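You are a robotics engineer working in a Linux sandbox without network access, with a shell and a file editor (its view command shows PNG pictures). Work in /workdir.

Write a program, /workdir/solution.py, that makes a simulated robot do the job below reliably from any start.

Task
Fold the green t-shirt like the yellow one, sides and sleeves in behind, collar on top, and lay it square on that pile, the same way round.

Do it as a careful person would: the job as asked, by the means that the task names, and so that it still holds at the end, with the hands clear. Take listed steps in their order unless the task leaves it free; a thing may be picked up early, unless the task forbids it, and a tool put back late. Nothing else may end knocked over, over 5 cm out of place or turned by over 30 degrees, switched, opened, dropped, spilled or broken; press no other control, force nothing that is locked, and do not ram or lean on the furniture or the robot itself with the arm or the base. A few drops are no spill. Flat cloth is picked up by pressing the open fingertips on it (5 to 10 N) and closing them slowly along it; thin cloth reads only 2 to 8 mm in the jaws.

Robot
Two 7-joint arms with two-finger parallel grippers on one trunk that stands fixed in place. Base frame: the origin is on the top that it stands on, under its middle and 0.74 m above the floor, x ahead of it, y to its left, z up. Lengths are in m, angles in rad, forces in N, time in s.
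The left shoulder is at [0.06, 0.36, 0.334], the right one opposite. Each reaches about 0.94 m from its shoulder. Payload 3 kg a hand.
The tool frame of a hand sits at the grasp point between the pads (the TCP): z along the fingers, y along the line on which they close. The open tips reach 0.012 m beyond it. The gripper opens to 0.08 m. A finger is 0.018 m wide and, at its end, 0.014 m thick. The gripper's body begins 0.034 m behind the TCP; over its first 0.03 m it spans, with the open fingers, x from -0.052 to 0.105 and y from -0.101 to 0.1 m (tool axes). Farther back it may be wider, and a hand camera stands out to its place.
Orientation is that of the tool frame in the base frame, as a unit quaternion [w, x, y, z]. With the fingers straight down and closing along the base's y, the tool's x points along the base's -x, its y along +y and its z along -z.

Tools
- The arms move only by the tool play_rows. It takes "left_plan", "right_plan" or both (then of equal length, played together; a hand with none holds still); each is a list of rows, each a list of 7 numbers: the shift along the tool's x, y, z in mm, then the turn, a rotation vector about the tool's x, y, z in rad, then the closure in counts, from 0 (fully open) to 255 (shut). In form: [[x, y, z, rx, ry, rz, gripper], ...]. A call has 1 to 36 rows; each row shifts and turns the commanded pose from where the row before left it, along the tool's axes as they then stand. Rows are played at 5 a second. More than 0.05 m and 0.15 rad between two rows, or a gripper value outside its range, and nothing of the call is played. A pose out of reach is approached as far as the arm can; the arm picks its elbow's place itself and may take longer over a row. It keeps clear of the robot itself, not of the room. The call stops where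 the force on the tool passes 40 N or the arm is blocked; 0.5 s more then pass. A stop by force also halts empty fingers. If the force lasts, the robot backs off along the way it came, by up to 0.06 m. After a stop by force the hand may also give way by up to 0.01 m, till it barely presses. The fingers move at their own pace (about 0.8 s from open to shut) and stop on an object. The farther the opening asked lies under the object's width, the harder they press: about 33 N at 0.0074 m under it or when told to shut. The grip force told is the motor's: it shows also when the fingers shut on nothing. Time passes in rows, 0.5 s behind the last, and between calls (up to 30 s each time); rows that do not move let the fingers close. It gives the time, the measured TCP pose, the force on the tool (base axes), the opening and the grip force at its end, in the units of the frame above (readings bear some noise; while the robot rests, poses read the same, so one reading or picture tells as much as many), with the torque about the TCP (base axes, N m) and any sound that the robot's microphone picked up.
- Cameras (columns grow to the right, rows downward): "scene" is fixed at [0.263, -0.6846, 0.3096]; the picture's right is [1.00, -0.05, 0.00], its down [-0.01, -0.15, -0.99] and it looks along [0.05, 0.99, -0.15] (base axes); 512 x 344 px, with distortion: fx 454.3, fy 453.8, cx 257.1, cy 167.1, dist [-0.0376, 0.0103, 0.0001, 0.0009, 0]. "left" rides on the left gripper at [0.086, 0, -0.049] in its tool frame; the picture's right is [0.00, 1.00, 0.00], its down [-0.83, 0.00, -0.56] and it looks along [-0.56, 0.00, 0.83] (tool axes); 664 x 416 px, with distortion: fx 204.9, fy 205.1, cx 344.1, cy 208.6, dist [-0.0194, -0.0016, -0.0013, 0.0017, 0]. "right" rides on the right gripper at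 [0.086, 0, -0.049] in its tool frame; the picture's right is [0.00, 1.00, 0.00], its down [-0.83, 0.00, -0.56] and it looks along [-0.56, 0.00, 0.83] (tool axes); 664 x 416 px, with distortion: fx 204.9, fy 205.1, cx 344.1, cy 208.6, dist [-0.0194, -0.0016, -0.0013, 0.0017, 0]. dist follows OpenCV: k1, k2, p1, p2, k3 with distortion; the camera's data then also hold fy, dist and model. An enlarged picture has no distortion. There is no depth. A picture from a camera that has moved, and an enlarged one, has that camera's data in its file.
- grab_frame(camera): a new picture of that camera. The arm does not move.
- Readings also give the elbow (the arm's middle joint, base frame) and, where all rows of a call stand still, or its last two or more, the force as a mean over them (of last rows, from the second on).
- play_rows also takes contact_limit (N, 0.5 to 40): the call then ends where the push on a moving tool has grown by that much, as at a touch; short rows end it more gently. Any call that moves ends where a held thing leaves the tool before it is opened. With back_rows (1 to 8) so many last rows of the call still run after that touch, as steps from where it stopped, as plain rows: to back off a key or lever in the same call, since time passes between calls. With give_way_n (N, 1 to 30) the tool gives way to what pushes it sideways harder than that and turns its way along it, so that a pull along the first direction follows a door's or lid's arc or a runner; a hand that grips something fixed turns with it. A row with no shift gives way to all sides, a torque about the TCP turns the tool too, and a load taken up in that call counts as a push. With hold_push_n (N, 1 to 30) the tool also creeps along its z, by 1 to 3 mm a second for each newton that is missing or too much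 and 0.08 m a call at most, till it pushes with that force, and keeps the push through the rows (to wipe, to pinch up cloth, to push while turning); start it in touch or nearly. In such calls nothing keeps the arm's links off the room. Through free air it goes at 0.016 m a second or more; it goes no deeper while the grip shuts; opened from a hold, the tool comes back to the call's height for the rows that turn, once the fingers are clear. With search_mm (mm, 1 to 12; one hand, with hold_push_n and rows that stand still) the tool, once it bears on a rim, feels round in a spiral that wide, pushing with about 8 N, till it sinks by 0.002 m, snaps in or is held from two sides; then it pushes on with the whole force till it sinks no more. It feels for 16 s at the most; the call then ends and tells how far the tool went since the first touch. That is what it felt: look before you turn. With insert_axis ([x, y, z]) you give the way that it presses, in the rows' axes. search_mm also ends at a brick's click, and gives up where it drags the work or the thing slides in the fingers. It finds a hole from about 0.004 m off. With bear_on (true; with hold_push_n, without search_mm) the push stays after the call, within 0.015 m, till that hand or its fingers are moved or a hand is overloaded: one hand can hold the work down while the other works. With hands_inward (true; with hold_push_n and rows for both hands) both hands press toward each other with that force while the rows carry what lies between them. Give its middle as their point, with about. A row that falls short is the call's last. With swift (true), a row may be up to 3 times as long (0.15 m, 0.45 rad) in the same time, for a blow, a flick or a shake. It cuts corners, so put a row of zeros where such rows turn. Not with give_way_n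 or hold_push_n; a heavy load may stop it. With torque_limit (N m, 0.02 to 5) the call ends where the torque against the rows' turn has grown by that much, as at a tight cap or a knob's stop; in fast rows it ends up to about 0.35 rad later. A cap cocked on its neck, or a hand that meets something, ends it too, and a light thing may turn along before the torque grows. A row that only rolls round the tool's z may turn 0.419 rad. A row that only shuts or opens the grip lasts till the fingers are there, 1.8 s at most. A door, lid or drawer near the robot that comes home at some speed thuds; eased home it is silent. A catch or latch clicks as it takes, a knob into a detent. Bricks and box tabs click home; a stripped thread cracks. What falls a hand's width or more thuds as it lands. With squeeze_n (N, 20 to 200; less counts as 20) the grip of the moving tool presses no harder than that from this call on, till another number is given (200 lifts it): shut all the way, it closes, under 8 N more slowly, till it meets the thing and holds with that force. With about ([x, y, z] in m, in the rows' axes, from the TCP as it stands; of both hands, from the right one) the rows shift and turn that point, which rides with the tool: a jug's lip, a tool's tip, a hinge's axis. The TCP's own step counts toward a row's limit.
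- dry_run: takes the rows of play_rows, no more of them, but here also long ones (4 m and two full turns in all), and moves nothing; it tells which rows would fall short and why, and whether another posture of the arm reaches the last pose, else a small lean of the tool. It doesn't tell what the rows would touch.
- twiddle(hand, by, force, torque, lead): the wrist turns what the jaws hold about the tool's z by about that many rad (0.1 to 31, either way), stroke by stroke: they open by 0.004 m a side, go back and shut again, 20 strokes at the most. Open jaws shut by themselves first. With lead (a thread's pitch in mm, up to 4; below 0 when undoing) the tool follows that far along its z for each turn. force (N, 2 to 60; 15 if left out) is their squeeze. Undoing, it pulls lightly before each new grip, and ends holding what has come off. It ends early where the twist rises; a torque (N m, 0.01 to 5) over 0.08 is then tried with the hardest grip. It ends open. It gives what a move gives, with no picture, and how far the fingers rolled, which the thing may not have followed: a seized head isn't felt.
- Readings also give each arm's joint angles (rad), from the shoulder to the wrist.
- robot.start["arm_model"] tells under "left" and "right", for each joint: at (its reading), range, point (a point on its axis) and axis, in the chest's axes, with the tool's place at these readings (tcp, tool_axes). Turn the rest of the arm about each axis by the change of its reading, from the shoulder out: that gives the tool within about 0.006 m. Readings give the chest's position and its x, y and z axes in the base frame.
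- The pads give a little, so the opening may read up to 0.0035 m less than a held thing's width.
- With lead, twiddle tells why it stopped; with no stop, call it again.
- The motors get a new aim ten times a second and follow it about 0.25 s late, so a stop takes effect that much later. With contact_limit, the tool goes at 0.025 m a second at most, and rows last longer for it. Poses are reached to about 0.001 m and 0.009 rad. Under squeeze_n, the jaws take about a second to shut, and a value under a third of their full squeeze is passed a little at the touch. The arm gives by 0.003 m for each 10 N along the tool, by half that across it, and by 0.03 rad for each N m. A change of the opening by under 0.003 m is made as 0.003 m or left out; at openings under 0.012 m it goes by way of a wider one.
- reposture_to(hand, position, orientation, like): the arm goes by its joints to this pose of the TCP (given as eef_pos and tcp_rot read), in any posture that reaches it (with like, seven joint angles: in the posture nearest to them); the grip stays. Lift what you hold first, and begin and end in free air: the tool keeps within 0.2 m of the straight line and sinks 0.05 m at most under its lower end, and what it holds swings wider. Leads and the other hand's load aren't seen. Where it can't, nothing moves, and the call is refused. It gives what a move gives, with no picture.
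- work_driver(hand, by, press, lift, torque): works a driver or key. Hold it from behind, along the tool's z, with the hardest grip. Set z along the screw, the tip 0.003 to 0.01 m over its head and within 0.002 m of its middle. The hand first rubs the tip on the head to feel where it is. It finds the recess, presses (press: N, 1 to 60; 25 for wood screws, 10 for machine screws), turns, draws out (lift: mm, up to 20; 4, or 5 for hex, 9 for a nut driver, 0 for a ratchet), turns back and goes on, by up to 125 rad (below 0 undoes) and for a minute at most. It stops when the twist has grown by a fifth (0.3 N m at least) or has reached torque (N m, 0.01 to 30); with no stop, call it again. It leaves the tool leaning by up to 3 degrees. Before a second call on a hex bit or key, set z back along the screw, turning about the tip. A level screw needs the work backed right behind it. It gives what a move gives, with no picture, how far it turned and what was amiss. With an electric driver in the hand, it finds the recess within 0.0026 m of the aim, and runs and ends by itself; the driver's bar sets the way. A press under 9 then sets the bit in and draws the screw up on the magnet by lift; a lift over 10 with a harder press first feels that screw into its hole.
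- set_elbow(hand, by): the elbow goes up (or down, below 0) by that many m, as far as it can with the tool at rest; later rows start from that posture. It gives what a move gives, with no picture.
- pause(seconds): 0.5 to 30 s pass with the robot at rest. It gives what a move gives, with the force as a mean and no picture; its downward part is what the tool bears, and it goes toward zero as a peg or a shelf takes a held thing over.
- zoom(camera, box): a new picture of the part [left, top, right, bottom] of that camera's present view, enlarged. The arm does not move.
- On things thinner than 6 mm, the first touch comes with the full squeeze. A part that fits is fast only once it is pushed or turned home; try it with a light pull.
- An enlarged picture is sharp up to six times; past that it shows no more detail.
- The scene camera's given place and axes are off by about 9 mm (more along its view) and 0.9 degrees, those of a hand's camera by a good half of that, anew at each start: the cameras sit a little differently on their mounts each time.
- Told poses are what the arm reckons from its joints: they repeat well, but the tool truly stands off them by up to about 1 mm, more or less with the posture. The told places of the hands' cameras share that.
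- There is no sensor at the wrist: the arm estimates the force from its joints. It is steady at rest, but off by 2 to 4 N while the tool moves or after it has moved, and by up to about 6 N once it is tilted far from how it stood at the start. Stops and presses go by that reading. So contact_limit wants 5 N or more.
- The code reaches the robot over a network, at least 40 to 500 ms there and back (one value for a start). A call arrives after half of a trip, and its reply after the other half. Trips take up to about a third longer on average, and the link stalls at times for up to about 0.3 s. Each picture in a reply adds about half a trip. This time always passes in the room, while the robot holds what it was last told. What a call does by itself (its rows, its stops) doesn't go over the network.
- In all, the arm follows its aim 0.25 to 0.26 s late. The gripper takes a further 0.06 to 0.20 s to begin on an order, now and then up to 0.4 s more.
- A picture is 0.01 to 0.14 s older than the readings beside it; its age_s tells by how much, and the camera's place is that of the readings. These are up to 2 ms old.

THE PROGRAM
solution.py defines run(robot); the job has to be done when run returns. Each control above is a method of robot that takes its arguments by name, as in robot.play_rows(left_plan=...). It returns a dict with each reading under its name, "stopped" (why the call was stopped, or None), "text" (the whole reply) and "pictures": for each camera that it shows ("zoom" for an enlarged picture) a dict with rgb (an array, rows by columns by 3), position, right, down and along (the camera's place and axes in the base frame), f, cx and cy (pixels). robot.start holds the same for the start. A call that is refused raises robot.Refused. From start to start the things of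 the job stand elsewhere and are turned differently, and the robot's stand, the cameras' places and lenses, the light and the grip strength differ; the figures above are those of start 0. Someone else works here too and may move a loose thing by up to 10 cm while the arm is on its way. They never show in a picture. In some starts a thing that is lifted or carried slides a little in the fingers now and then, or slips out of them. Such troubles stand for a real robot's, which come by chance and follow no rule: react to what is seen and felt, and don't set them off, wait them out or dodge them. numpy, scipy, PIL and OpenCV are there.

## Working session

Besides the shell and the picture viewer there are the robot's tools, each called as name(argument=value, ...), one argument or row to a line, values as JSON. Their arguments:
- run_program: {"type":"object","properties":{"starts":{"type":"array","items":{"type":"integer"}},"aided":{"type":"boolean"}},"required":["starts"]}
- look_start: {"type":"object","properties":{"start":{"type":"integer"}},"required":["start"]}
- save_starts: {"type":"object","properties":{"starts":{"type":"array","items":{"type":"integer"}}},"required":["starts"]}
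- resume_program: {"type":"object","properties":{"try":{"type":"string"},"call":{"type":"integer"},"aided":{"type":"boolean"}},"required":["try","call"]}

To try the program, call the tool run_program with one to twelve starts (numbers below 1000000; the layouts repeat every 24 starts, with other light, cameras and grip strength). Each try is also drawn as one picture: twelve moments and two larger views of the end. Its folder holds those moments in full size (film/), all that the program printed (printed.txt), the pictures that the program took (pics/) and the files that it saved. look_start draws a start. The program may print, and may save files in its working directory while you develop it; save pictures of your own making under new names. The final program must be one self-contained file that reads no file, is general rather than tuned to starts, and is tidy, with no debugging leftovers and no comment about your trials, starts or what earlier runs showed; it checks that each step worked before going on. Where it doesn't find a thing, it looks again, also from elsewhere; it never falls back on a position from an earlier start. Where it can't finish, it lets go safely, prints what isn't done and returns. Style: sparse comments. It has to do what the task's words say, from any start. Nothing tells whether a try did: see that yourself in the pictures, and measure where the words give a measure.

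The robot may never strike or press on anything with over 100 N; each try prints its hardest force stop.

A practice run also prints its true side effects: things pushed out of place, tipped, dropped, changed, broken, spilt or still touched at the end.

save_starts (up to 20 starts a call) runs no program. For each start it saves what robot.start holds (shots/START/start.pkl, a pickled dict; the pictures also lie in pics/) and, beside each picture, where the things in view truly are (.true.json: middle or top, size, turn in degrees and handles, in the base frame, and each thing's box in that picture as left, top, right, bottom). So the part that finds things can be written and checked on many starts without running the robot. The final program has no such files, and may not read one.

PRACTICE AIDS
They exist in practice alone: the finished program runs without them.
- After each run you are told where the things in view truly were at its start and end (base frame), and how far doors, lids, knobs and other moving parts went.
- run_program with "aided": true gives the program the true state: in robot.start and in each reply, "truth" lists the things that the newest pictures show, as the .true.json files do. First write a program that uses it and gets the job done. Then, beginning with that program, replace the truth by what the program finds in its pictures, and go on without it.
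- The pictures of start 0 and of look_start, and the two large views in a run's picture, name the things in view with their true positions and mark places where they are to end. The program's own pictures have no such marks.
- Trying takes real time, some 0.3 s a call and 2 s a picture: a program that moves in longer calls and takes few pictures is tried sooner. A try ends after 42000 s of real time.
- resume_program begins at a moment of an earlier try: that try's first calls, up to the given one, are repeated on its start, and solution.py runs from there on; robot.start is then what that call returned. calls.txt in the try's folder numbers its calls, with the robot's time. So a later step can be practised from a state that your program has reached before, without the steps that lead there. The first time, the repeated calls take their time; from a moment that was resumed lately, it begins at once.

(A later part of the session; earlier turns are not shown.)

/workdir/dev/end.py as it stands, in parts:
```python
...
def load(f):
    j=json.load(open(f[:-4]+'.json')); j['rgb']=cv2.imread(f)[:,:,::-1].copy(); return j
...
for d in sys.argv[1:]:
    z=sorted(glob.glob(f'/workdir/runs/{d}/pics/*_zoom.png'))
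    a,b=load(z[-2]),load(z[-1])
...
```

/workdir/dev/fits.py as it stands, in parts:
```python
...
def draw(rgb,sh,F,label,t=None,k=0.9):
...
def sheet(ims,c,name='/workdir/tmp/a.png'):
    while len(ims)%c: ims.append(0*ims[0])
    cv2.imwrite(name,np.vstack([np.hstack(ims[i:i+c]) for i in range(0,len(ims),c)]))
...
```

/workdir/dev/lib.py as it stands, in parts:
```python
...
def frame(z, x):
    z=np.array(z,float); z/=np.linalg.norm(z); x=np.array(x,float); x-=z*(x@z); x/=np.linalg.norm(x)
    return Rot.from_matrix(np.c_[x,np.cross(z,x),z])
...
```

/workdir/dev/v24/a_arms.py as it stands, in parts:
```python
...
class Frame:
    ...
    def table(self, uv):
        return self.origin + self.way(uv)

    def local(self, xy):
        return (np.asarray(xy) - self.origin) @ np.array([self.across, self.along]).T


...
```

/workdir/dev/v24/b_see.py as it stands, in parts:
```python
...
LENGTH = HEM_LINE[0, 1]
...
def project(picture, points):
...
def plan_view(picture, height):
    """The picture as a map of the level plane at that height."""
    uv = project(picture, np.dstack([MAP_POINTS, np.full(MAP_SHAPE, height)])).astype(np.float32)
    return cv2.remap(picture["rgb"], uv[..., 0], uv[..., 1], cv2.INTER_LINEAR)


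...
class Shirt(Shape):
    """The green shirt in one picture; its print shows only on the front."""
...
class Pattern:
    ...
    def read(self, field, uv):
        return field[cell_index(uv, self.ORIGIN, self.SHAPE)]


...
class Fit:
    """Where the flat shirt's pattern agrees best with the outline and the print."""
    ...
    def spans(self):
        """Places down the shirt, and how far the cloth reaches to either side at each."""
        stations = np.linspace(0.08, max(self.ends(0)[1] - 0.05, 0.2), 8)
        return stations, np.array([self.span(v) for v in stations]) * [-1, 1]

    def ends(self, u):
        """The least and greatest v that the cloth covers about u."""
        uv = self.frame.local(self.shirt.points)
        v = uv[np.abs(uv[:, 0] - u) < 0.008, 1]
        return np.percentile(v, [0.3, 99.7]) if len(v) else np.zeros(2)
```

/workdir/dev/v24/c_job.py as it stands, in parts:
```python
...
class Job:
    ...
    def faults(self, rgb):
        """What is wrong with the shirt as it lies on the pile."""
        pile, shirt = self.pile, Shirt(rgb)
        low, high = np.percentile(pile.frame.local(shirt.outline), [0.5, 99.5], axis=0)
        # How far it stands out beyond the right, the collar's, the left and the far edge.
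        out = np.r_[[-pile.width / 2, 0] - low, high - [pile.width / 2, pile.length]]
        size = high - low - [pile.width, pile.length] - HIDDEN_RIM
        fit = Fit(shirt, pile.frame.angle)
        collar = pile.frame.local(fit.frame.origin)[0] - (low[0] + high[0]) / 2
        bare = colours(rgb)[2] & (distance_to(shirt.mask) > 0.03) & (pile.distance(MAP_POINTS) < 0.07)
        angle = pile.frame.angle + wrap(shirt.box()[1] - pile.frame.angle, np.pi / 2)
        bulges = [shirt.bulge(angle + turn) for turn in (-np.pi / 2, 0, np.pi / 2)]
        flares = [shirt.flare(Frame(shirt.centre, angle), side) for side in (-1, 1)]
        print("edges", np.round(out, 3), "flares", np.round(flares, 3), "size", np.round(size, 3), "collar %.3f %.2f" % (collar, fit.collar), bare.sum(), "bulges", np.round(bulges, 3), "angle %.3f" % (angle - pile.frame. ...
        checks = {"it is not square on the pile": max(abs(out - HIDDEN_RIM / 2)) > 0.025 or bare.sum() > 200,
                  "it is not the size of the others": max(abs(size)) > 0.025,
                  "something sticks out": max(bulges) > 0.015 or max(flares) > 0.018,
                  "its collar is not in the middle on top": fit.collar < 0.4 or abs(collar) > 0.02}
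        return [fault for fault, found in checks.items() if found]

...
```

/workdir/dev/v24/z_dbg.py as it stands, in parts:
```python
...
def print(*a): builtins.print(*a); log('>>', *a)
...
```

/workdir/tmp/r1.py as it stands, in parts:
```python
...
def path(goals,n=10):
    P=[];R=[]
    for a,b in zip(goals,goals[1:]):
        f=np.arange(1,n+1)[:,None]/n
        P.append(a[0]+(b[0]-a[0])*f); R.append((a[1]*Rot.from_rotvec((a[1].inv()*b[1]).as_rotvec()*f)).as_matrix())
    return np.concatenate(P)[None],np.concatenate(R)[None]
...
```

```bash
cd /workdir; cat > dev/cal.py <<'EOF'
import sys,glob,cv2,json,numpy as np,pickle
sys.path.insert(0,'/workdir/dev')
from fits import *
def meas(p,z=0.064,k=0.0008,h=0.17):
    c=np.array(p['position'][:2])
    X,Y=np.meshgrid(c[0]+np.arange(-h,h,k),c[1]+np.arange(-h,h,k),indexing='ij')
    uv=project(p,np.dstack([X,Y,0*X+z])).astype(np.float32)
    im=cv2.remap(p['rgb'],uv[...,0],uv[...,1],cv2.INTER_CUBIC)
    hsv=cv2.cvtColor(cv2.GaussianBlur(im,(0,0),1),cv2.COLOR_RGB2HSV)
    m=((hsv[...,0]>=40)&(hsv[...,0]<=90)&(hsv[...,1]>90)&(hsv[...,2]>30)).astype(np.uint8)
    m=cv2.morphologyEx(m,cv2.MORPH_OPEN,np.ones((3,3),np.uint8))
    n,l,s,_=cv2.connectedComponentsWithStats(m); m=(l==1+np.argmax(s[1:,4])).astype(np.uint8)
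    c=max(cv2.findContours(m,cv2.RETR_EXTERNAL,cv2.CHAIN_APPROX_NONE)[0],key=len)
    P=np.c_[X[c[:,0,1],c[:,0,0]],Y[c[:,0,1],c[:,0,0]]]
    r=cv2.minAreaRect(c)
    return np.ptp(P,axis=0), np.sort(r[1])[::-1]*k
if __name__=='__main__':
    for d in sorted(glob.glob('/workdir/runs/02[0123]_start*')):
        fs=sorted(glob.glob(d+'/p*_side.pkl'))
        if not fs: continue
        n=int(fs[-1].split('/p')[-1][:2])
        p,t=pickle.load(open(f'{d}/p{n-1:02d}_top.pkl','rb'))
        b,r=meas(p)
        if t is None: print(d[14:],np.round(b*1000),np.round(r*1000),None); continue
        C=np.array(t['corners']); 
        print(d[14:],np.round(b*1000),np.round(r*1000),'true',np.round(np.ptp(C[:,:2],axis=0)*1000),np.round(np.linalg.norm(C[:,:2]-np.roll(C[:,:2],1,0),axis=1)*1000),'top',t['top_z'],[k for k in t if k not in('name','centre','corners','top_z','own_corners','lies_open','neck','box')])
    for d in sorted(glob.glob('/workdir/runs/024_start*')):
        f=sorted(glob.glob(d+'/pics/*_zoom.png'))[-1]
        j=json.load(open(f[:-4]+'.json')); j['rgb']=cv2.imread(f)[:,:,::-1].copy()
        b,r=meas(j); print(d[14:],np.round(b*1000),np.round(r*1000))
EOF
python3 dev/cal.py; grep -h "^edges" runs/02[23]_start*/printed.txt | cut -c1-170
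```

```text
021_start17 [213. 173.] [211. 173.] true [215. 172.] [200. 154. 197. 152.] top 0.085 []
022_start42 [228. 192.] [226. 192.] true [215. 184.] [197. 185. 198. 160.] top 0.08 []
022_start45 [233. 205.] [233. 204.] true [219. 182.] [183. 219. 154. 186.] top 0.077 []
022_start47 [222. 173.] [219. 174.] true [211. 161.] [210. 162. 195. 157.] top 0.079 []
022_start48 [222. 202.] [216. 205.] true [213. 177.] [198. 178. 193. 154.] top 0.082 []
022_start57 [224. 195.] [223. 195.] true [206. 185.] [192. 185. 206. 166.] top 0.079 []
022_start62 [231. 190.] [222. 188.] true [217. 198.] [202. 198. 187. 162.] top 0.075 []
022_start64 [231. 204.] [230. 203.] true [204. 182.] [188. 183. 202. 165.] top 0.081 []
023_start25 [231. 188.] [229. 187.] true [215. 182.] [198. 182. 205. 160.] top 0.077 []
023_start27 [230. 170.] [227. 171.] true [217. 177.] [200. 174. 194. 154.] top 0.087 []
023_start30 [234. 174.] [230. 173.] true [234. 173.] [218. 171. 215. 146.] top 0.08 []
023_start32 [246. 191.] [235. 199.] true [221. 189.] [201. 191. 196. 158.] top 0.09 []
023_start34 [227. 186.] [227. 186.] true [215. 180.] [208. 181. 201. 155.] top 0.082 []
023_start36 [237. 179.] [232. 177.] true [232. 173.] [210. 165. 206. 155.] top 0.079 []
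023_start37 [229. 172.] [224. 173.] true [213. 173.] [207. 173. 205. 142.] top 0.079 []
023_start39 [232. 182.] [232. 182.] true [230. 168.] [170. 205. 149. 226.] top 0.076 []
023_start41 [236. 185.] [230. 187.] true [223. 190.] [210. 190. 215. 147.] top 0.073 []
023_start44 [240. 183.] [230. 185.] true [219. 181.] [209. 181. 214. 146.] top 0.079 []
023_start46 [238. 186.] [232. 189.] true [228. 184.] [209. 185. 207. 155.] top 0.078 []
023_start79 [228. 181.] [225. 178.] true [225. 170.] [224. 171. 205. 151.] top 0.088 []
024_start103 [234. 182.] [233. 179.]
024_start72 [222. 171.] [222. 171.]
024_start74 [227. 182.] [227. 182.]
024_start76 [230. 184.] [231. 184.]
024_start77 [237. 194.] [231. 192.]
024_start81 [228. 189.] [226. 189.]
024_start83 [234. 187.] [227. 188.]
024_start86 [225. 170.] [222. 172.]
024_start88 [248. 178.] [241. 179.]
024_start90 [250. 194.] [246. 193.]
024_start91 [246. 183.] [237. 187.]
024_start93 [230. 190.] [229. 190.]
edges [0.01  0.009 0.003 0.005] size [0.006 0.007] collar 0.010 0.96 0 bulges [0.004 0.006 0.008] angle 0.050
edges [0.01  0.007 0.003 0.005] size [0.006 0.005] collar 0.011 0.92 0 bulges [0.005 0.002 0.005] angle 0.016
edges [ 0.008  0.014  0.017 -0.001] size [0.018 0.006] collar 0.013 0.92 0 bulges [0.006 0.004 0.015] angle 0.044
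edges [0.008 0.014 0.017 0.001] size [0.019 0.008] collar 0.016 0.93 0 bulges [0.006 0.005 0.013] angle 0.040
edges [-0.002  0.009 -0.001 -0.003] size [-0.009 -0.001] collar 0.015 0.80 0 bulges [0.003 0.002 0.007] angle 0.016
edges [ 0.001  0.009 -0.002 -0.001] size [-0.009  0.001] collar 0.012 0.82 0 bulges [0.003 0.003 0.006] angle 0.026
edges [0.02  0.004 0.01  0.002] size [ 0.023 -0.001] collar 0.014 0.91 0 bulges [0.014 0.003 0.014] angle 0.002
edges [0.02  0.003 0.008 0.004] size [0.021 0.   ] collar 0.015 0.95 0 bulges [0.013 0.002 0.01 ] angle 0.003
edges [ 0.008  0.01   0.008 -0.002] size [0.009 0.001] collar 0.001 0.91 0 bulges [0.005 0.002 0.008] angle -0.046
edges [0.007 0.01  0.01  0.   ] size [0.01  0.003] collar 0.001 0.89 0 bulges [0.004 0.002 0.01 ] angle -0.051
edges [ 0.017  0.007 -0.004  0.005] size [0.005 0.005] collar 0.008 0.95 0 bulges [0.008 0.004 0.006] angle 0.065
edges [ 0.016  0.007 -0.004  0.006] size [0.005 0.006] collar 0.008 0.94 0 bulges [0.006 0.002 0.007] angle 0.072
edges [ 0.002  0.01   0.018 -0.002] size [0.013 0.001] collar -0.002 0.85 0 bulges [0.008 0.002 0.009] angle 0.003
edges [0.002 0.008 0.018 0.   ] size [0.013 0.001] collar -0.005 0.87 0 bulges [0.008 0.002 0.009] angle 0.005
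edges [0.008 0.01  0.006 0.003] flares [0.009 0.012] size [0.007 0.005] collar 0.003 0.95 0 bulges [0.007 0.002 0.005] angle 0.032
edges [0.003 0.009 0.004 0.003] flares [0.007 0.01 ] size [0.001 0.005] collar -0.001 0.94 0 bulges [0.004 0.003 0.005] angle 0.028
edges [ 0.001  0.01  -0.005  0.003] flares [0.006 0.001] size [-0.011  0.006] collar 0.000 0.84 0 bulges [0.006 0.003 0.008] angle 0.025
edges [ 0.     0.01  -0.005  0.003] flares [0.005 0.001] size [-0.011  0.006] collar -0.002 0.85 0 bulges [0.006 0.003 0.009] angle 0.033
edges [-0.001  0.01   0.     0.006] flares [0.005 0.005] size [-0.008  0.01 ] collar 0.006 0.80 0 bulges [0.007 0.002 0.005] angle 0.022
edges [-0.002  0.012 -0.001  0.006] flares [0.005 0.003] size [-0.01   0.011] collar 0.009 0.78 0 bulges [0.005 0.003 0.005] angle 0.019
edges [0.011 0.009 0.009 0.017] flares [0.009 0.008] size [0.013 0.019] collar -0.004 0.72 0 bulges [0.008 0.006 0.016] angle 0.108
edges [0.005 0.01  0.007 0.017] flares [0.009 0.005] size [0.006 0.02 ] collar -0.006 0.70 0 bulges [0.006 0.008 0.011] angle 0.056
edges [0.007 0.005 0.002 0.006] flares [0.005 0.005] size [0.002 0.003] collar -0.001 0.89 0 bulges [0.011 0.003 0.005] angle 0.018
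edges [0.006 0.005 0.001 0.006] flares [0.004 0.004] size [-0.     0.003] collar -0.001 0.91 0 bulges [0.01  0.003 0.005] angle 0.019
edges [-0.002  0.007  0.002  0.012] flares [0.003 0.009] size [-0.007  0.011] collar 0.008 0.83 0 bulges [0.005 0.002 0.007] angle 0.032
edges [-0.002  0.007  0.002  0.012] flares [0.002 0.008] size [-0.007  0.012] collar 0.008 0.83 0 bulges [0.005 0.002 0.007] angle 0.034
edges [-0.003  0.006 -0.002  0.001] flares [0.003 0.005] size [-0.012  0.   ] collar 0.008 0.90 0 bulges [0.006 0.003 0.004] angle 0.000
edges [-0.003  0.004 -0.002  0.003] flares [0.003 0.005] size [-0.012  0.   ] collar 0.012 0.88 0 bulges [0.006 0.003 0.004] angle 0.007
edges [-0.008  0.009  0.015  0.007] flares [0.005 0.009] size [0.001 0.01 ] collar 0.018 0.96 0 bulges [0.002 0.002 0.009] angle -0.019
edges [-0.008  0.01   0.012  0.007] flares [0.005 0.008] size [-0.003  0.01 ] collar 0.023 0.92 0 bulges [0.002 0.002 0.006] angle -0.027
edges [-0.002  0.01   0.012  0.009] flares [0.003 0.008] size [0.004 0.012] collar -0.002 0.91 0 bulges [0.006 0.003 0.01 ] angle 0.047
edges [-0.001  0.012  0.01   0.009] flares [0.004 0.007] size [0.001 0.013] collar -0.002 0.92 0 bulges [0.006 0.003 0.008] angle 0.040
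edges [-0.001  0.01   0.008  0.007] flares [0.002 0.007] size [-0.001  0.01 ] collar 0.004 0.83 0 bulges [0.005 0.003 0.009] angle 0.051
edges [-0.001  0.01   0.006  0.007] flares [0.003 0.005] size [-0.002  0.011] collar 0.004 0.83 0 bulges [0.005 0.003 0.008] angle 0.052
edges [0.001 0.01  0.007 0.009] flares [0.009 0.004] size [0.001 0.011] collar -0.001 0.85 0 bulges [0.003 0.003 0.006] angle -0.004
edges [0.001 0.01  0.007 0.009] flares [0.008 0.003] size [0.001 0.012] collar -0.000 0.85 0 bulges [0.004 0.003 0.007] angle 0.001
edges [0.    0.01  0.004 0.006] flares [0.006 0.01 ] size [-0.002  0.009] collar -0.011 0.75 0 bulges [0.007 0.004 0.007] angle -0.011
```

```bash
cd /workdir; sed -n 1,40p dev/new/b_see.py; sed -n '/^class Fit/,$p' dev/new/b_see.py
```

```text
# ---------------------------------------------------------------- seeing

CELL = 0.002
MAP_ORIGIN = np.array([-0.04, -0.66])
MAP_SHAPE = (360, 720)

# The right half of the flat shirt, in its own frame.
TOP_LINE = np.array([[0, 0.013], [0.03, 0.011], [0.05, 0], [0.06, 0.012], [0.131, 0.042]])
SIDE_LINE = np.array([[0.157, 0.2], [0.155, 0.415]])
HEM_LINE = np.array([[0.155, 0.415], [0, 0.415]])
SLEEVE_ROOM = np.array([[0.19, 0.045], [0.25, 0.11], [0.245, 0.19], [0.2, 0.25], [0.157, 0.25]])
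LENGTH = HEM_LINE[0, 1]
PRINT_BASE, PRINT_SIZE, PRINT_BAND = 0.2, np.array([0.0535, 0.074]), (0.42, 0.8)
PRINT_MIDDLE = np.array([0.003, 0.17])
PRINT_AREA = np.pi / 2 * PRINT_SIZE.prod() * (PRINT_BAND[1] ** 2 - PRINT_BAND[0] ** 2)


def to_table(cells):
    return MAP_ORIGIN + np.asarray(cells) * CELL


def cell_index(xy, origin=MAP_ORIGIN, shape=MAP_SHAPE):
    cells = np.round((np.asarray(xy) - origin) / CELL).astype(int)
    return np.clip(cells[..., 0], 0, shape[0] - 1), np.clip(cells[..., 1], 0, shape[1] - 1)


MAP_POINTS = to_table(np.indices(MAP_SHAPE).transpose(1, 2, 0))


def project(picture, points):
    d = points - picture["position"]
    depth = np.maximum(d @ picture["along"], 1e-3)
    x, y = d @ picture["right"] / depth, d @ picture["down"] / depth
    if "dist" in picture:
        k1, k2, p1, p2, k3 = picture["dist"]
        r2 = np.minimum(x * x + y * y, 6.0)
        k = 1 + r2 * (k1 + r2 * (k2 + r2 * k3))
        x, y = (x * k + 2 * p1 * x * y + p2 * (r2 + 2 * x * x),
class Fit:
    """Where the flat shirt's pattern agrees best with the outline and the print."""

    BINS = 16

    def __init__(self, shirt, angle=None):
        self.shirt = shirt
        self.near_edge = np.empty((self.BINS, *MAP_SHAPE), np.float32)
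        for k in range(self.BINS):
            alike = np.abs(wrap(shirt.normals - 2 * np.pi * k / self.BINS)) < 0.5
            mask = np.zeros(MAP_SHAPE, bool)
            mask[cell_index(shirt.outline[alike])] = True
            self.near_edge[k] = np.minimum(distance_to(mask), 1)
        # A pose: where the patch's centre lies in the shirt's frame, and that frame's angle.
        pose = self.best_pose() if angle is None else np.array([0, 0.11, angle])
        self.frame = Frame(Frame(shirt.centre, pose[2]).table(-pose[:2]), pose[2])
        support = self.support(pose[None], 0.014)[0]
        self.top, self.sides, self.hem = (support[PATTERN.part == p].mean() for p in ("top", "sides", "hem"))
        self.collar = self.align_to_collar() if shirt.print_share > 0.6 else 0

    def best_pose(self):
        poses = self.grid([0, 0.2, 0], [0.09, 0.108, np.pi], [11, 13, 61])
        scores = self.score(poses, 0.018)
        rivals = []
        for _ in range(6):
            pose = poses[np.argmax(scores)]
            scores[np.all(np.abs(wrap(poses - pose)) < [0.04, 0.04, 0.3], 1)] = -np.inf
            for span, reach in ((0.018, 0.012), (0.006, 0.009)):
                close = self.grid(pose, [span, span, 5 * span], [7, 7, 7])
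                fine = self.score(close, reach)
                pose = close[np.argmax(fine)]
            rivals.append((fine.max(), pose))
        return max(rivals, key=lambda r: r[0])[1]

    def align_to_collar(self):
        """Runs the frame from the collar through the print; tells how well the collar shows."""
        middle = self.shirt.print.mean(0)
        u, v = PRINT_MIDDLE
        turns, lengths = np.meshgrid(np.linspace(-0.35, 0.35, 71), v + np.linspace(-0.024, 0.016, 21))
        angles = self.frame.angle + turns.ravel()
        across, along = direction(angles + np.pi / 2), direction(angles)
        origins = middle - lengths.reshape(-1, 1) * along - u * across
        offsets = self.shirt.centre - origins
        poses = np.c_[(offsets * across).sum(1), (offsets * along).sum(1), angles]
        collar = (PATTERN.part == "top") & (np.abs(PATTERN.edges[:, 0]) < 0.08)
        support = self.support(poses, 0.006)[:, collar].mean(1)
        best = np.argmax(support)
        if support[best] > 0.4:
            self.frame = Frame(origins[best], angles[best])
        return support[best]

    @staticmethod
    def grid(middle, spans, counts):
        axes = [np.linspace(m - s, m + s, n) for m, s, n in zip(middle, spans, counts)]
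        return np.stack(np.meshgrid(*axes), -1).reshape(-1, 3)

    def support(self, poses, reach):
        across, along = direction(poses[:, 2:] + np.pi / 2), direction(poses[:, 2:])
        uv = PATTERN.edges[:, :2] - poses[:, None, :2]
        xy = self.shirt.centre + uv[..., :1] * across + uv[..., 1:] * along
        bins = np.round((poses[:, 2:] + PATTERN.edges[:, 2]) * self.BINS / (2 * np.pi)).astype(int)
        return np.exp(-np.square(self.near_edge[(bins % self.BINS, *cell_index(xy))] / reach))

    def stray(self, poses, points, field, reach):
        axes = np.stack([direction(poses[:, 2] + np.pi / 2), direction(poses[:, 2])], -1)
        uv = poses[:, None, :2] + (points - self.shirt.centre) @ axes
        return np.minimum(PATTERN.read(field, uv) / reach, 1).mean(1)

    def score(self, poses, reach):
        score = (self.support(poses, reach).mean(1)
                 - 1.5 * self.stray(poses, some(self.shirt.outline, 70), PATTERN.outside, 0.02 + reach))
        if self.shirt.print_share > 0.2:
            score += min(self.shirt.print_share, 1) * (
                0.4 - 1.2 * self.stray(poses, some(self.shirt.print, 30), PATTERN.off_print, 0.01 + reach))
        return score

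    def span(self, v):
        """The least and greatest u that the cloth covers about v."""
        uv = self.frame.local(self.shirt.points)
        u = uv[np.abs(uv[:, 1] - v) < 0.008, 0]
        return np.percentile(u, [0.5, 99.5]) + [-0.001, 0.001] if len(u) else np.zeros(2)

    def spans(self):
        """Places down the shirt, and how far the cloth reaches to either side at each."""
        stations = np.linspace(0.08, max(self.ends(0)[1] - 0.05, 0.2), 8)
        return stations, np.array([self.span(v) for v in stations]) * [-1, 1]

    def ends(self, u):
        """The least and greatest v that the cloth covers about u."""
        uv = self.frame.local(self.shirt.points)
        v = uv[np.abs(uv[:, 0] - u) < 0.008, 1]
        return np.percentile(v, [0.3, 99.7]) if len(v) else np.zeros(2)
```

```bash
cd /workdir; cat > dev/strip.py <<'EOF'
import sys,glob,cv2,json,numpy as np
sys.path.insert(0,'/workdir/dev')
from fits import *
from cal import meas
def load(f):
    j=json.load(open(f[:-4]+'.json')); j['rgb']=cv2.imread(f)[:,:,::-1].copy(); return j
ims=[]
for d in sys.argv[1:]:
    z=sorted(glob.glob(f'/workdir/runs/{d}/pics/*_zoom.png'))
    p=load(z[-3]); rgb=plan_view(p,0.005); sh=Shirt(rgb); F=Fit(sh)
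    b,r=meas(load(z[-1]))
    print(d,'LENGTH %.3f'%LENGTH,'ends',*[np.round(np.array(F.ends(u))*1000) for u in (-0.05,0,0.05)],'packet',np.round(b*1000),np.round(r*1000),'collar %.2f'%F.collar)
    U,V=np.meshgrid(np.arange(-0.13,0.13,0.001),np.arange(-0.03,0.5,0.001))
    xy=F.frame.table(np.dstack([U,V]).reshape(-1,2)).reshape(*U.shape,2)
    uv=project(p,np.dstack([xy,0*U+0.005])).astype(np.float32)
    im=cv2.remap(p['rgb'],uv[...,0],uv[...,1],cv2.INTER_CUBIC)[:,:,::-1].copy()
    v=0.54*np.clip(F.ends(0)[1],LENGTH,LENGTH+0.04)
    for w in (0,v,LENGTH): cv2.line(im,(0,int(30+w*1000)),(260,int(30+w*1000)),(255,255,255),1)
    cv2.putText(im,d[9:]+' %d'%(b[0]*1000),(4,18),0,0.6,(255,255,255),2); ims.append(im)
sheet(ims,6)
EOF
cd dev; python3 strip.py $(cd ../runs; ls -d 024_start*)
```

```text
024_start103 LENGTH 0.415 ends [  5. 433.] [ 15. 433.] [  0. 440.] packet [234. 182.] [233. 179.] collar 0.88
024_start72 LENGTH 0.415 ends [ -1. 423.] [ 14. 418.] [  5. 423.] packet [222. 171.] [222. 171.] collar 0.89
024_start74 LENGTH 0.415 ends [  4. 430.] [ 14. 428.] [ -1. 430.] packet [227. 182.] [227. 182.] collar 0.82
024_start76 LENGTH 0.415 ends [  4. 432.] [ 15. 435.] [ -2. 442.] packet [230. 184.] [231. 184.] collar 0.84
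024_start77 LENGTH 0.415 ends [  1. 440.] [ 15. 435.] [  3. 443.] packet [237. 194.] [231. 192.] collar 0.84
024_start81 LENGTH 0.415 ends [  2. 440.] [ 14. 427.] [  2. 431.] packet [228. 189.] [226. 189.] collar 0.80
024_start83 LENGTH 0.415 ends [  2. 426.] [ 18. 422.] [  5. 419.] packet [234. 187.] [227. 188.] collar 0.81
024_start86 LENGTH 0.415 ends [  6. 420.] [ 15. 421.] [  0. 424.] packet [225. 170.] [222. 172.] collar 0.76
024_start88 LENGTH 0.415 ends [  5. 439.] [ 14. 432.] [ -1. 433.] packet [248. 178.] [241. 179.] collar 0.78
024_start90 LENGTH 0.415 ends [  5. 426.] [ 13. 425.] [ -3. 434.] packet [250. 194.] [246. 193.] collar 0.78
024_start91 LENGTH 0.415 ends [  6. 433.] [ 15. 436.] [  1. 437.] packet [246. 183.] [237. 187.] collar 0.88
024_start93 LENGTH 0.415 ends [  0. 424.] [ 12. 425.] [ -2. 431.] packet [230. 190.] [229. 190.] collar 0.81
```

View /workdir/tmp/a.png

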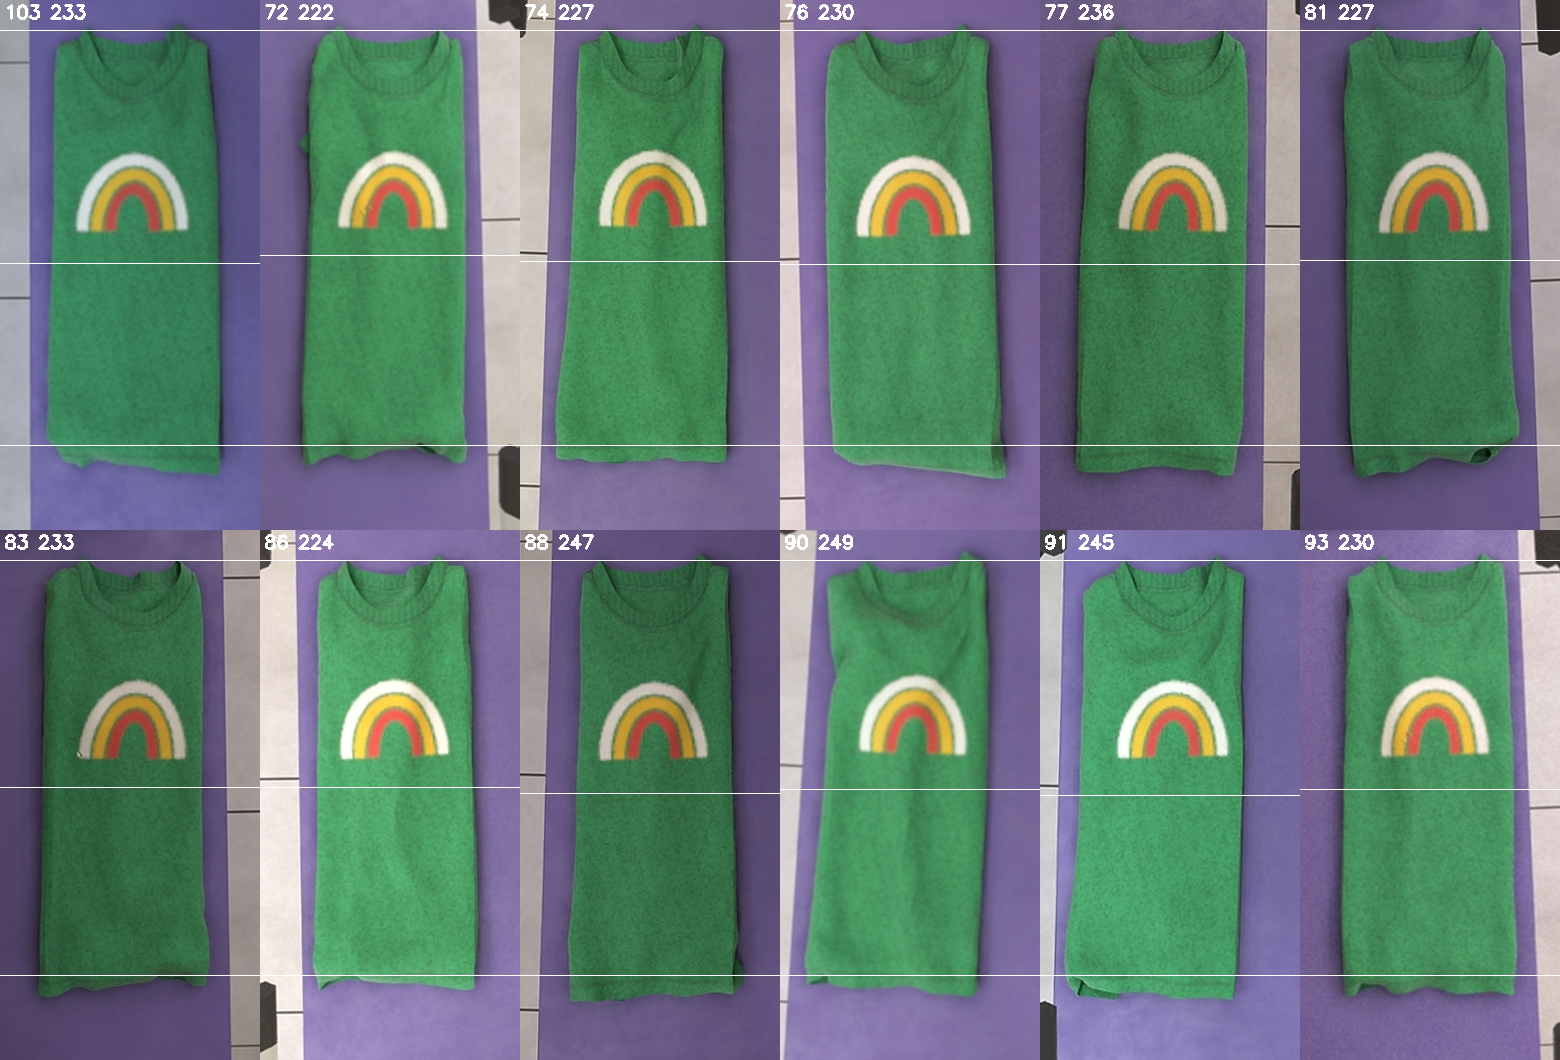

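```bash
cd /workdir/dev; cat > hemroom.py <<'EOF'
import sys,glob,cv2,json,numpy as np,pickle
sys.path.insert(0,'/workdir/dev')
from fits import *
from cal import meas
for d in sorted(glob.glob('/workdir/runs/02[123]_start*')):
    fs=sorted(glob.glob(d+'/p*_side.pkl'))
    if not fs: continue
    n=int(fs[-1].split('/p')[-1][:2])
    p,t=pickle.load(open(f'{d}/p{n-1:02d}_top.pkl','rb'))
    b,r=meas(p)
    q,ts=pickle.load(open(f'{d}/p{n-4:02d}_top.pkl','rb'))
    try:
        sh=Shirt(plan_view(q,0.005)); F=Fit(sh)
        v=0.54*np.clip(F.ends(0)[1],LENGTH,LENGTH+0.04); pm=F.frame.local(sh.print.mean(0))[1]
    except Exception as e: print(d,e); continue
    O=np.array(t['own_corners']); 
    print(d[14:].ljust(12),'len %d'%(F.ends(0)[1]*1000),'v %d'%(v*1000),'print %d'%(pm*1000),'v-print %d'%((v-pm)*1000),'packet',np.round(b*1000),'own x',np.round(O[:,0]*1000),'z',np.round(O[:,2]*1000),'neck',np.round(np.array(t['neck'])*1000), 'corners x',np.sort(np.round(np.array(t['corners'])[:,0]*1000)))
EOF
python3 hemroom.py
```

```text
/workdir/dev/hemroom.py:14: RuntimeWarning: Mean of empty slice.
  v=0.54*np.clip(F.ends(0)[1],LENGTH,LENGTH+0.04); pm=F.frame.local(sh.print.mean(0))[1]
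numpy/_core/_methods.py:136: RuntimeWarning: invalid value encountered in divide
  ret = um.true_divide(
Traceback (most recent call last):
  File "/workdir/dev/hemroom.py", line 17, in <module>
    print(d[14:].ljust(12),'len %d'%(F.ends(0)[1]*1000),'v %d'%(v*1000),'print %d'%(pm*1000),'v-print %d'%((v-pm)*1000),'packet',np.round(b*1000),'own x',np.round(O[:,0]*1000),'z',np.round(O[:,2]*1000),'neck',np.round(np.array(t['neck'])*1000), 'corners x',np.sort(np.round(np.array(t['corners'])[:,0]*1000)))
                                                                        ~~~~~~~~~~^^~~~~~~~~
ValueError: cannot convert float NaN to integer
```

```bash
cd /workdir/dev; cat > seq.py <<'EOF'
import sys,glob,cv2,json,numpy as np
sys.path.insert(0,'/workdir/dev')
from fits import *
def load(f):
    j=json.load(open(f[:-4]+'.json')); j['rgb']=cv2.imread(f)[:,:,::-1].copy(); return j
ims=[]
for f in sorted(glob.glob(f'/workdir/runs/{sys.argv[1]}/pics/*_zoom.png'))[int(sys.argv[2]):int(sys.argv[3])]:
    p=load(f)
    if abs(p['position'][2]-0.55)>0.02: continue
    rgb=plan_view(p,0.005)
    try: sh=Shirt(rgb)
    except Trouble: continue
    F=Fit(sh)
    ims.append(draw(rgb,sh,F,[f[-12:-9]+' A%.3f p%.2f'%(sh.area,sh.print_share),'t%.2f s%.2f h%.2f c%.2f'%(F.top,F.sides,F.hem,F.collar)],None,0.85))
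print(len(ims)); sheet(ims,6)
EOF
mv seq.py seq24.py; python3 seq24.py 024_start83 0 100; cat ../runs/024_start83/calls.txt | grep -n zoom | awk '{print $1,$2,$3,$4}' | tr '\n' ';'
```

```text
33
4:4 3.0 s zoom;6:6 5.1 s zoom;12:12 14.2 s zoom;20:20 41.3 s zoom;28:28 67.5 s zoom;39:39 92.3 s zoom;50:50 129.2 s zoom;60:60 158.7 s zoom;72:72 187.6 s zoom;83:83 215.1 s zoom;91:91 237.6 s zoom;99:99 262.1 s zoom;109:109 288.8 s zoom;118:118 323.0 s zoom;128:128 350.8 s zoom;136:136 371.3 s zoom;147:147 401.1 s zoom;157:157 432.0 s zoom;164:164 456.5 s zoom;175:175 490.0 s zoom;185:185 520.1 s zoom;193:193 545.1 s zoom;202:202 573.2 s zoom;210:210 593.7 s zoom;220:220 616.8 s zoom;231:231 648.4 s zoom;239:239 673.4 s zoom;250:250 702.1 s zoom;260:260 730.7 s zoom;267:267 751.0 s zoom;276:276 774.2 s zoom;286:286 804.2 s zoom;296:296 837.4 s zoom;306:306 863.7 s zoom;314:314 885.9 s zoom;316:316 888.4 s zoom;330:330 947.6 s zoom;
```

View /workdir/tmp/a.png

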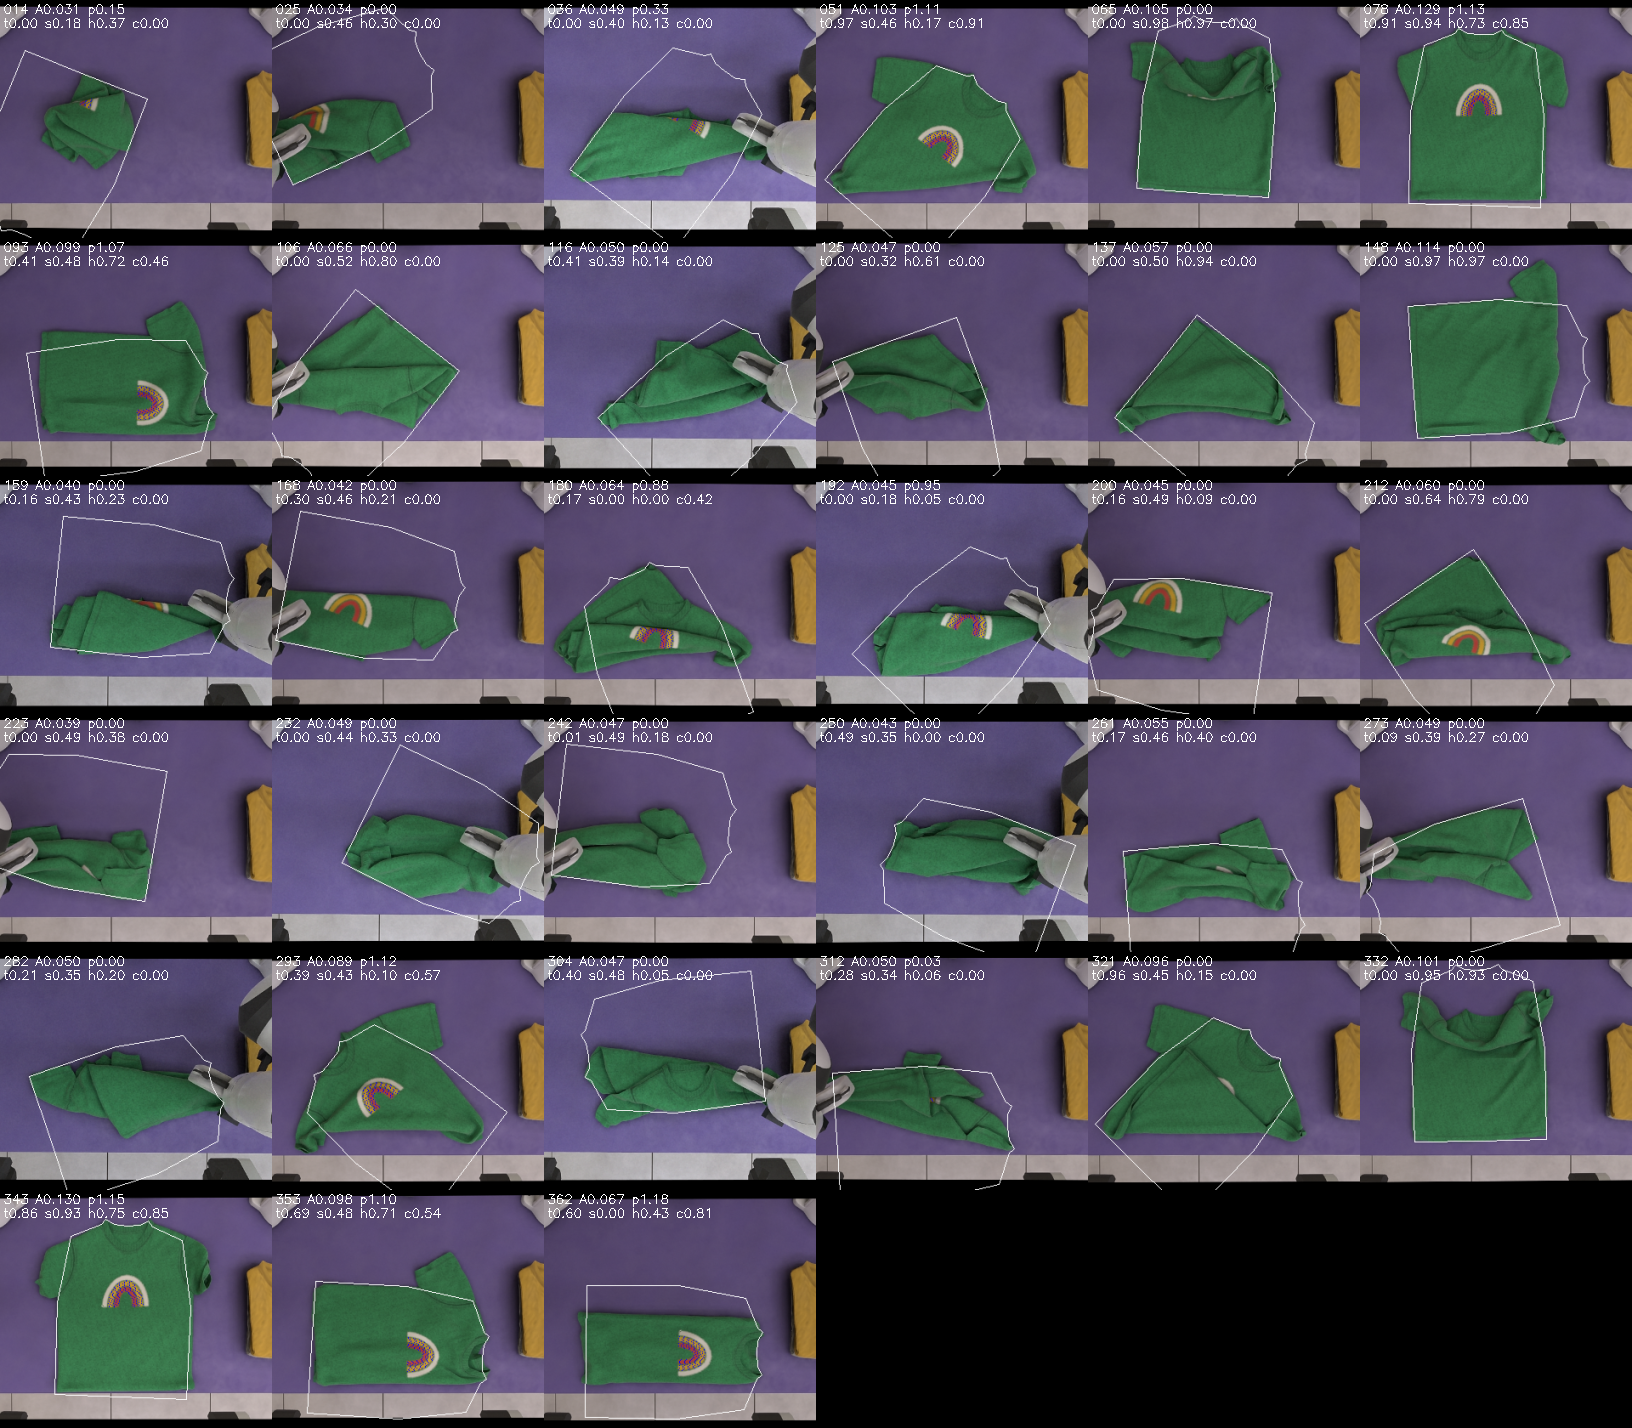

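```bash
cd /workdir/dev; python3 - <<'EOF'
import re
s=open('hemroom.py').read()
s=s.replace("""    q,ts=pickle.load(open(f'{d}/p{n-4:02d}_top.pkl','rb'))
""","""    for m in range(n-1,0,-1):
        q,ts=pickle.load(open(glob.glob(f'{d}/p{m:02d}_*.pkl')[0],'rb'))
        if abs(q['position'][2]-0.55)<0.015: break
""")
open('hemroom.py','w').write(s)
EOF
python3 hemroom.py
```

```text
021_start17  len 384 v 224 print 171 v-print 52 packet [213. 173.] own x [271. 264. 296. 281.] z [53. 46. 62. 43.] neck [231. 315.  43.] corners x [218. 237. 417. 433.]
022_start42  len 430 v 232 print 166 v-print 66 packet [228. 192.] own x [256. 248. 264. 276.] z [47. 46. 52. 48.] neck [215. 438.  43.] corners x [217. 235. 414. 432.]
022_start45  len 437 v 236 print 168 v-print 68 packet [233. 205.] own x [247. 242. 285. 279.] z [46. 46. 48. 68.] neck [212. 351.  43.] corners x [211. 233. 417. 430.]
022_start47  len 418 v 225 print 170 v-print 55 packet [222. 173.] own x [229. 223. 304. 279.] z [50. 50. 60. 46.] neck [216. 447.  47.] corners x [211. 227. 421. 422.]
022_start48  len 423 v 228 print 166 v-print 62 packet [222. 202.] own x [275. 254. 294. 311.] z [ 6. 43. 49. 62.] neck [220. 445.  43.] corners x [219. 240. 417. 432.]
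022_start57  len 432 v 233 print 166 v-print 67 packet [224. 195.] own x [239. 242. 287. 272.] z [45. 50. 54. 66.] neck [214. 336.  44.] corners x [218. 227. 418. 424.]
022_start62  len 427 v 230 print 168 v-print 62 packet [231. 190.] own x [249. 234. 283. 289.] z [51. 45. 58. 65.] neck [217. 432.  43.] corners x [215. 249. 417. 432.]
022_start64  len 441 v 238 print 176 v-print 62 packet [231. 204.] own x [239. 232. 272. 267.] z [45. 45. 61. 53.] neck [214. 436.  44.] corners x [217. 234. 419. 421.]
023_start25  len 426 v 230 print 170 v-print 60 packet [231. 188.] own x [256. 242. 269. 284.] z [49. 46. 65. 46.] neck [211. 434.  43.] corners x [217. 228. 415. 432.]
023_start27  len 418 v 225 print 167 v-print 57 packet [230. 170.] own x [260. 258. 288. 291.] z [48. 45. 69. 69.] neck [214. 430.  43.] corners x [213. 237. 413. 430.]
023_start30  len 428 v 231 print 162 v-print 69 packet [234. 174.] own x [277. 259. 279. 300.] z [46. 47. 61. 60.] neck [214. 445.  43.] corners x [205. 226. 423. 439.]
023_start32  len 424 v 229 print 160 v-print 69 packet [246. 191.] own x [295. 305. 267. 282.] z [43. 43. 43. 43.] neck [207. 431.  43.] corners x [218. 244. 418. 439.]
023_start34  len 431 v 233 print 168 v-print 65 packet [227. 186.] own x [239. 270. 266. 281.] z [45. 44. 73. 47.] neck [221. 431.  43.] corners x [217. 233. 425. 432.]
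023_start36  len 430 v 232 print 165 v-print 66 packet [237. 179.] own x [270. 253. 282. 283.] z [43. 46. 63. 65.] neck [217. 445.  44.] corners x [209. 236. 419. 441.]
023_start37  len 432 v 233 print 170 v-print 63 packet [229. 172.] own x [277. 243. 277. 273.] z [43. 43. 68. 67.] neck [219. 345.  46.] corners x [220. 229. 427. 433.]
023_start39  len 432 v 233 print 170 v-print 63 packet [232. 182.] own x [270. 258. 278. 269.] z [57. 45. 46. 66.] neck [212. 464.  43.] corners x [202. 228. 428. 432.]
023_start41  len 434 v 234 print 165 v-print 68 packet [236. 185.] own x [265. 235. 272. 262.] z [46. 48. 61. 61.] neck [210. 338.  46.] corners x [215. 224. 424. 438.]
023_start44  len 440 v 237 print 170 v-print 67 packet [240. 183.] own x [275. 253. 288. 262.] z [48. 43. 43. 63.] neck [210. 440.  44.] corners x [214. 220. 422. 433.]
023_start46  len 434 v 234 print 169 v-print 64 packet [238. 186.] own x [266. 252. 261. 277.] z [43. 45. 55. 60.] neck [213. 437.  45.] corners x [211. 233. 420. 439.]
023_start79  len 426 v 230 print 168 v-print 62 packet [228. 181.] own x [254. 267. 257. 301.] z [46. 47. 59. 55.] neck [215. 524.  43.] corners x [203. 224. 427. 428.]
```

```bash
cd /workdir/dev; cat > one83.py <<'EOF'
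import sys,glob,cv2,json,numpy as np
sys.path.insert(0,'/workdir/dev')
from fits import *
def load(f):
    j=json.load(open(f[:-4]+'.json')); j['rgb']=cv2.imread(f)[:,:,::-1].copy(); return j
ims=[]
for n in ('078','093','343','353'):
    p=load(f'/workdir/runs/024_start83/pics/{n}_zoom.png'); rgb=plan_view(p,0.005); sh=Shirt(rgb)
    F=Fit(sh,None if n in('078','343') else -np.pi/2)
    print(n,'angle %.3f'%F.frame.angle,'collar %.2f'%F.collar,[np.round(F.ends(u),3) for u in (-0.04,0,0.04)],*(F.spans()[1].T*1000).astype(int))
    ims.append(draw(rgb,sh,F,[n],None,2.2))
sheet(ims,2)
EOF
python3 one83.py
```

```text
078 angle -0.030 collar 0.85 [array([0.006, 0.402]), array([0.014, 0.401]), array([0.007, 0.399])] [190 185 168 152 153 154 153 152] [197 204 207 162 162 163 162 163]
093 angle -1.431 collar 0.46 [array([0.006, 0.398]), array([0.024, 0.401]), array([0.004, 0.388])] [209 195 160 168 175 183 190 196] [85 80 76 69 63 56 48 41]
343 angle -0.040 collar 0.85 [array([0.007, 0.403]), array([0.013, 0.402]), array([0.005, 0.4  ])] [186 197 205 158 156 152 151 149] [191 198 190 161 163 165 164 166]
353 angle -1.631 collar 0.54 [array([0.003, 0.41 ]), array([0.014, 0.405]), array([-0.002,  0.405])] [220 234 208 155 154 152 152 151] [67 70 70 72 75 77 82 84]
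```

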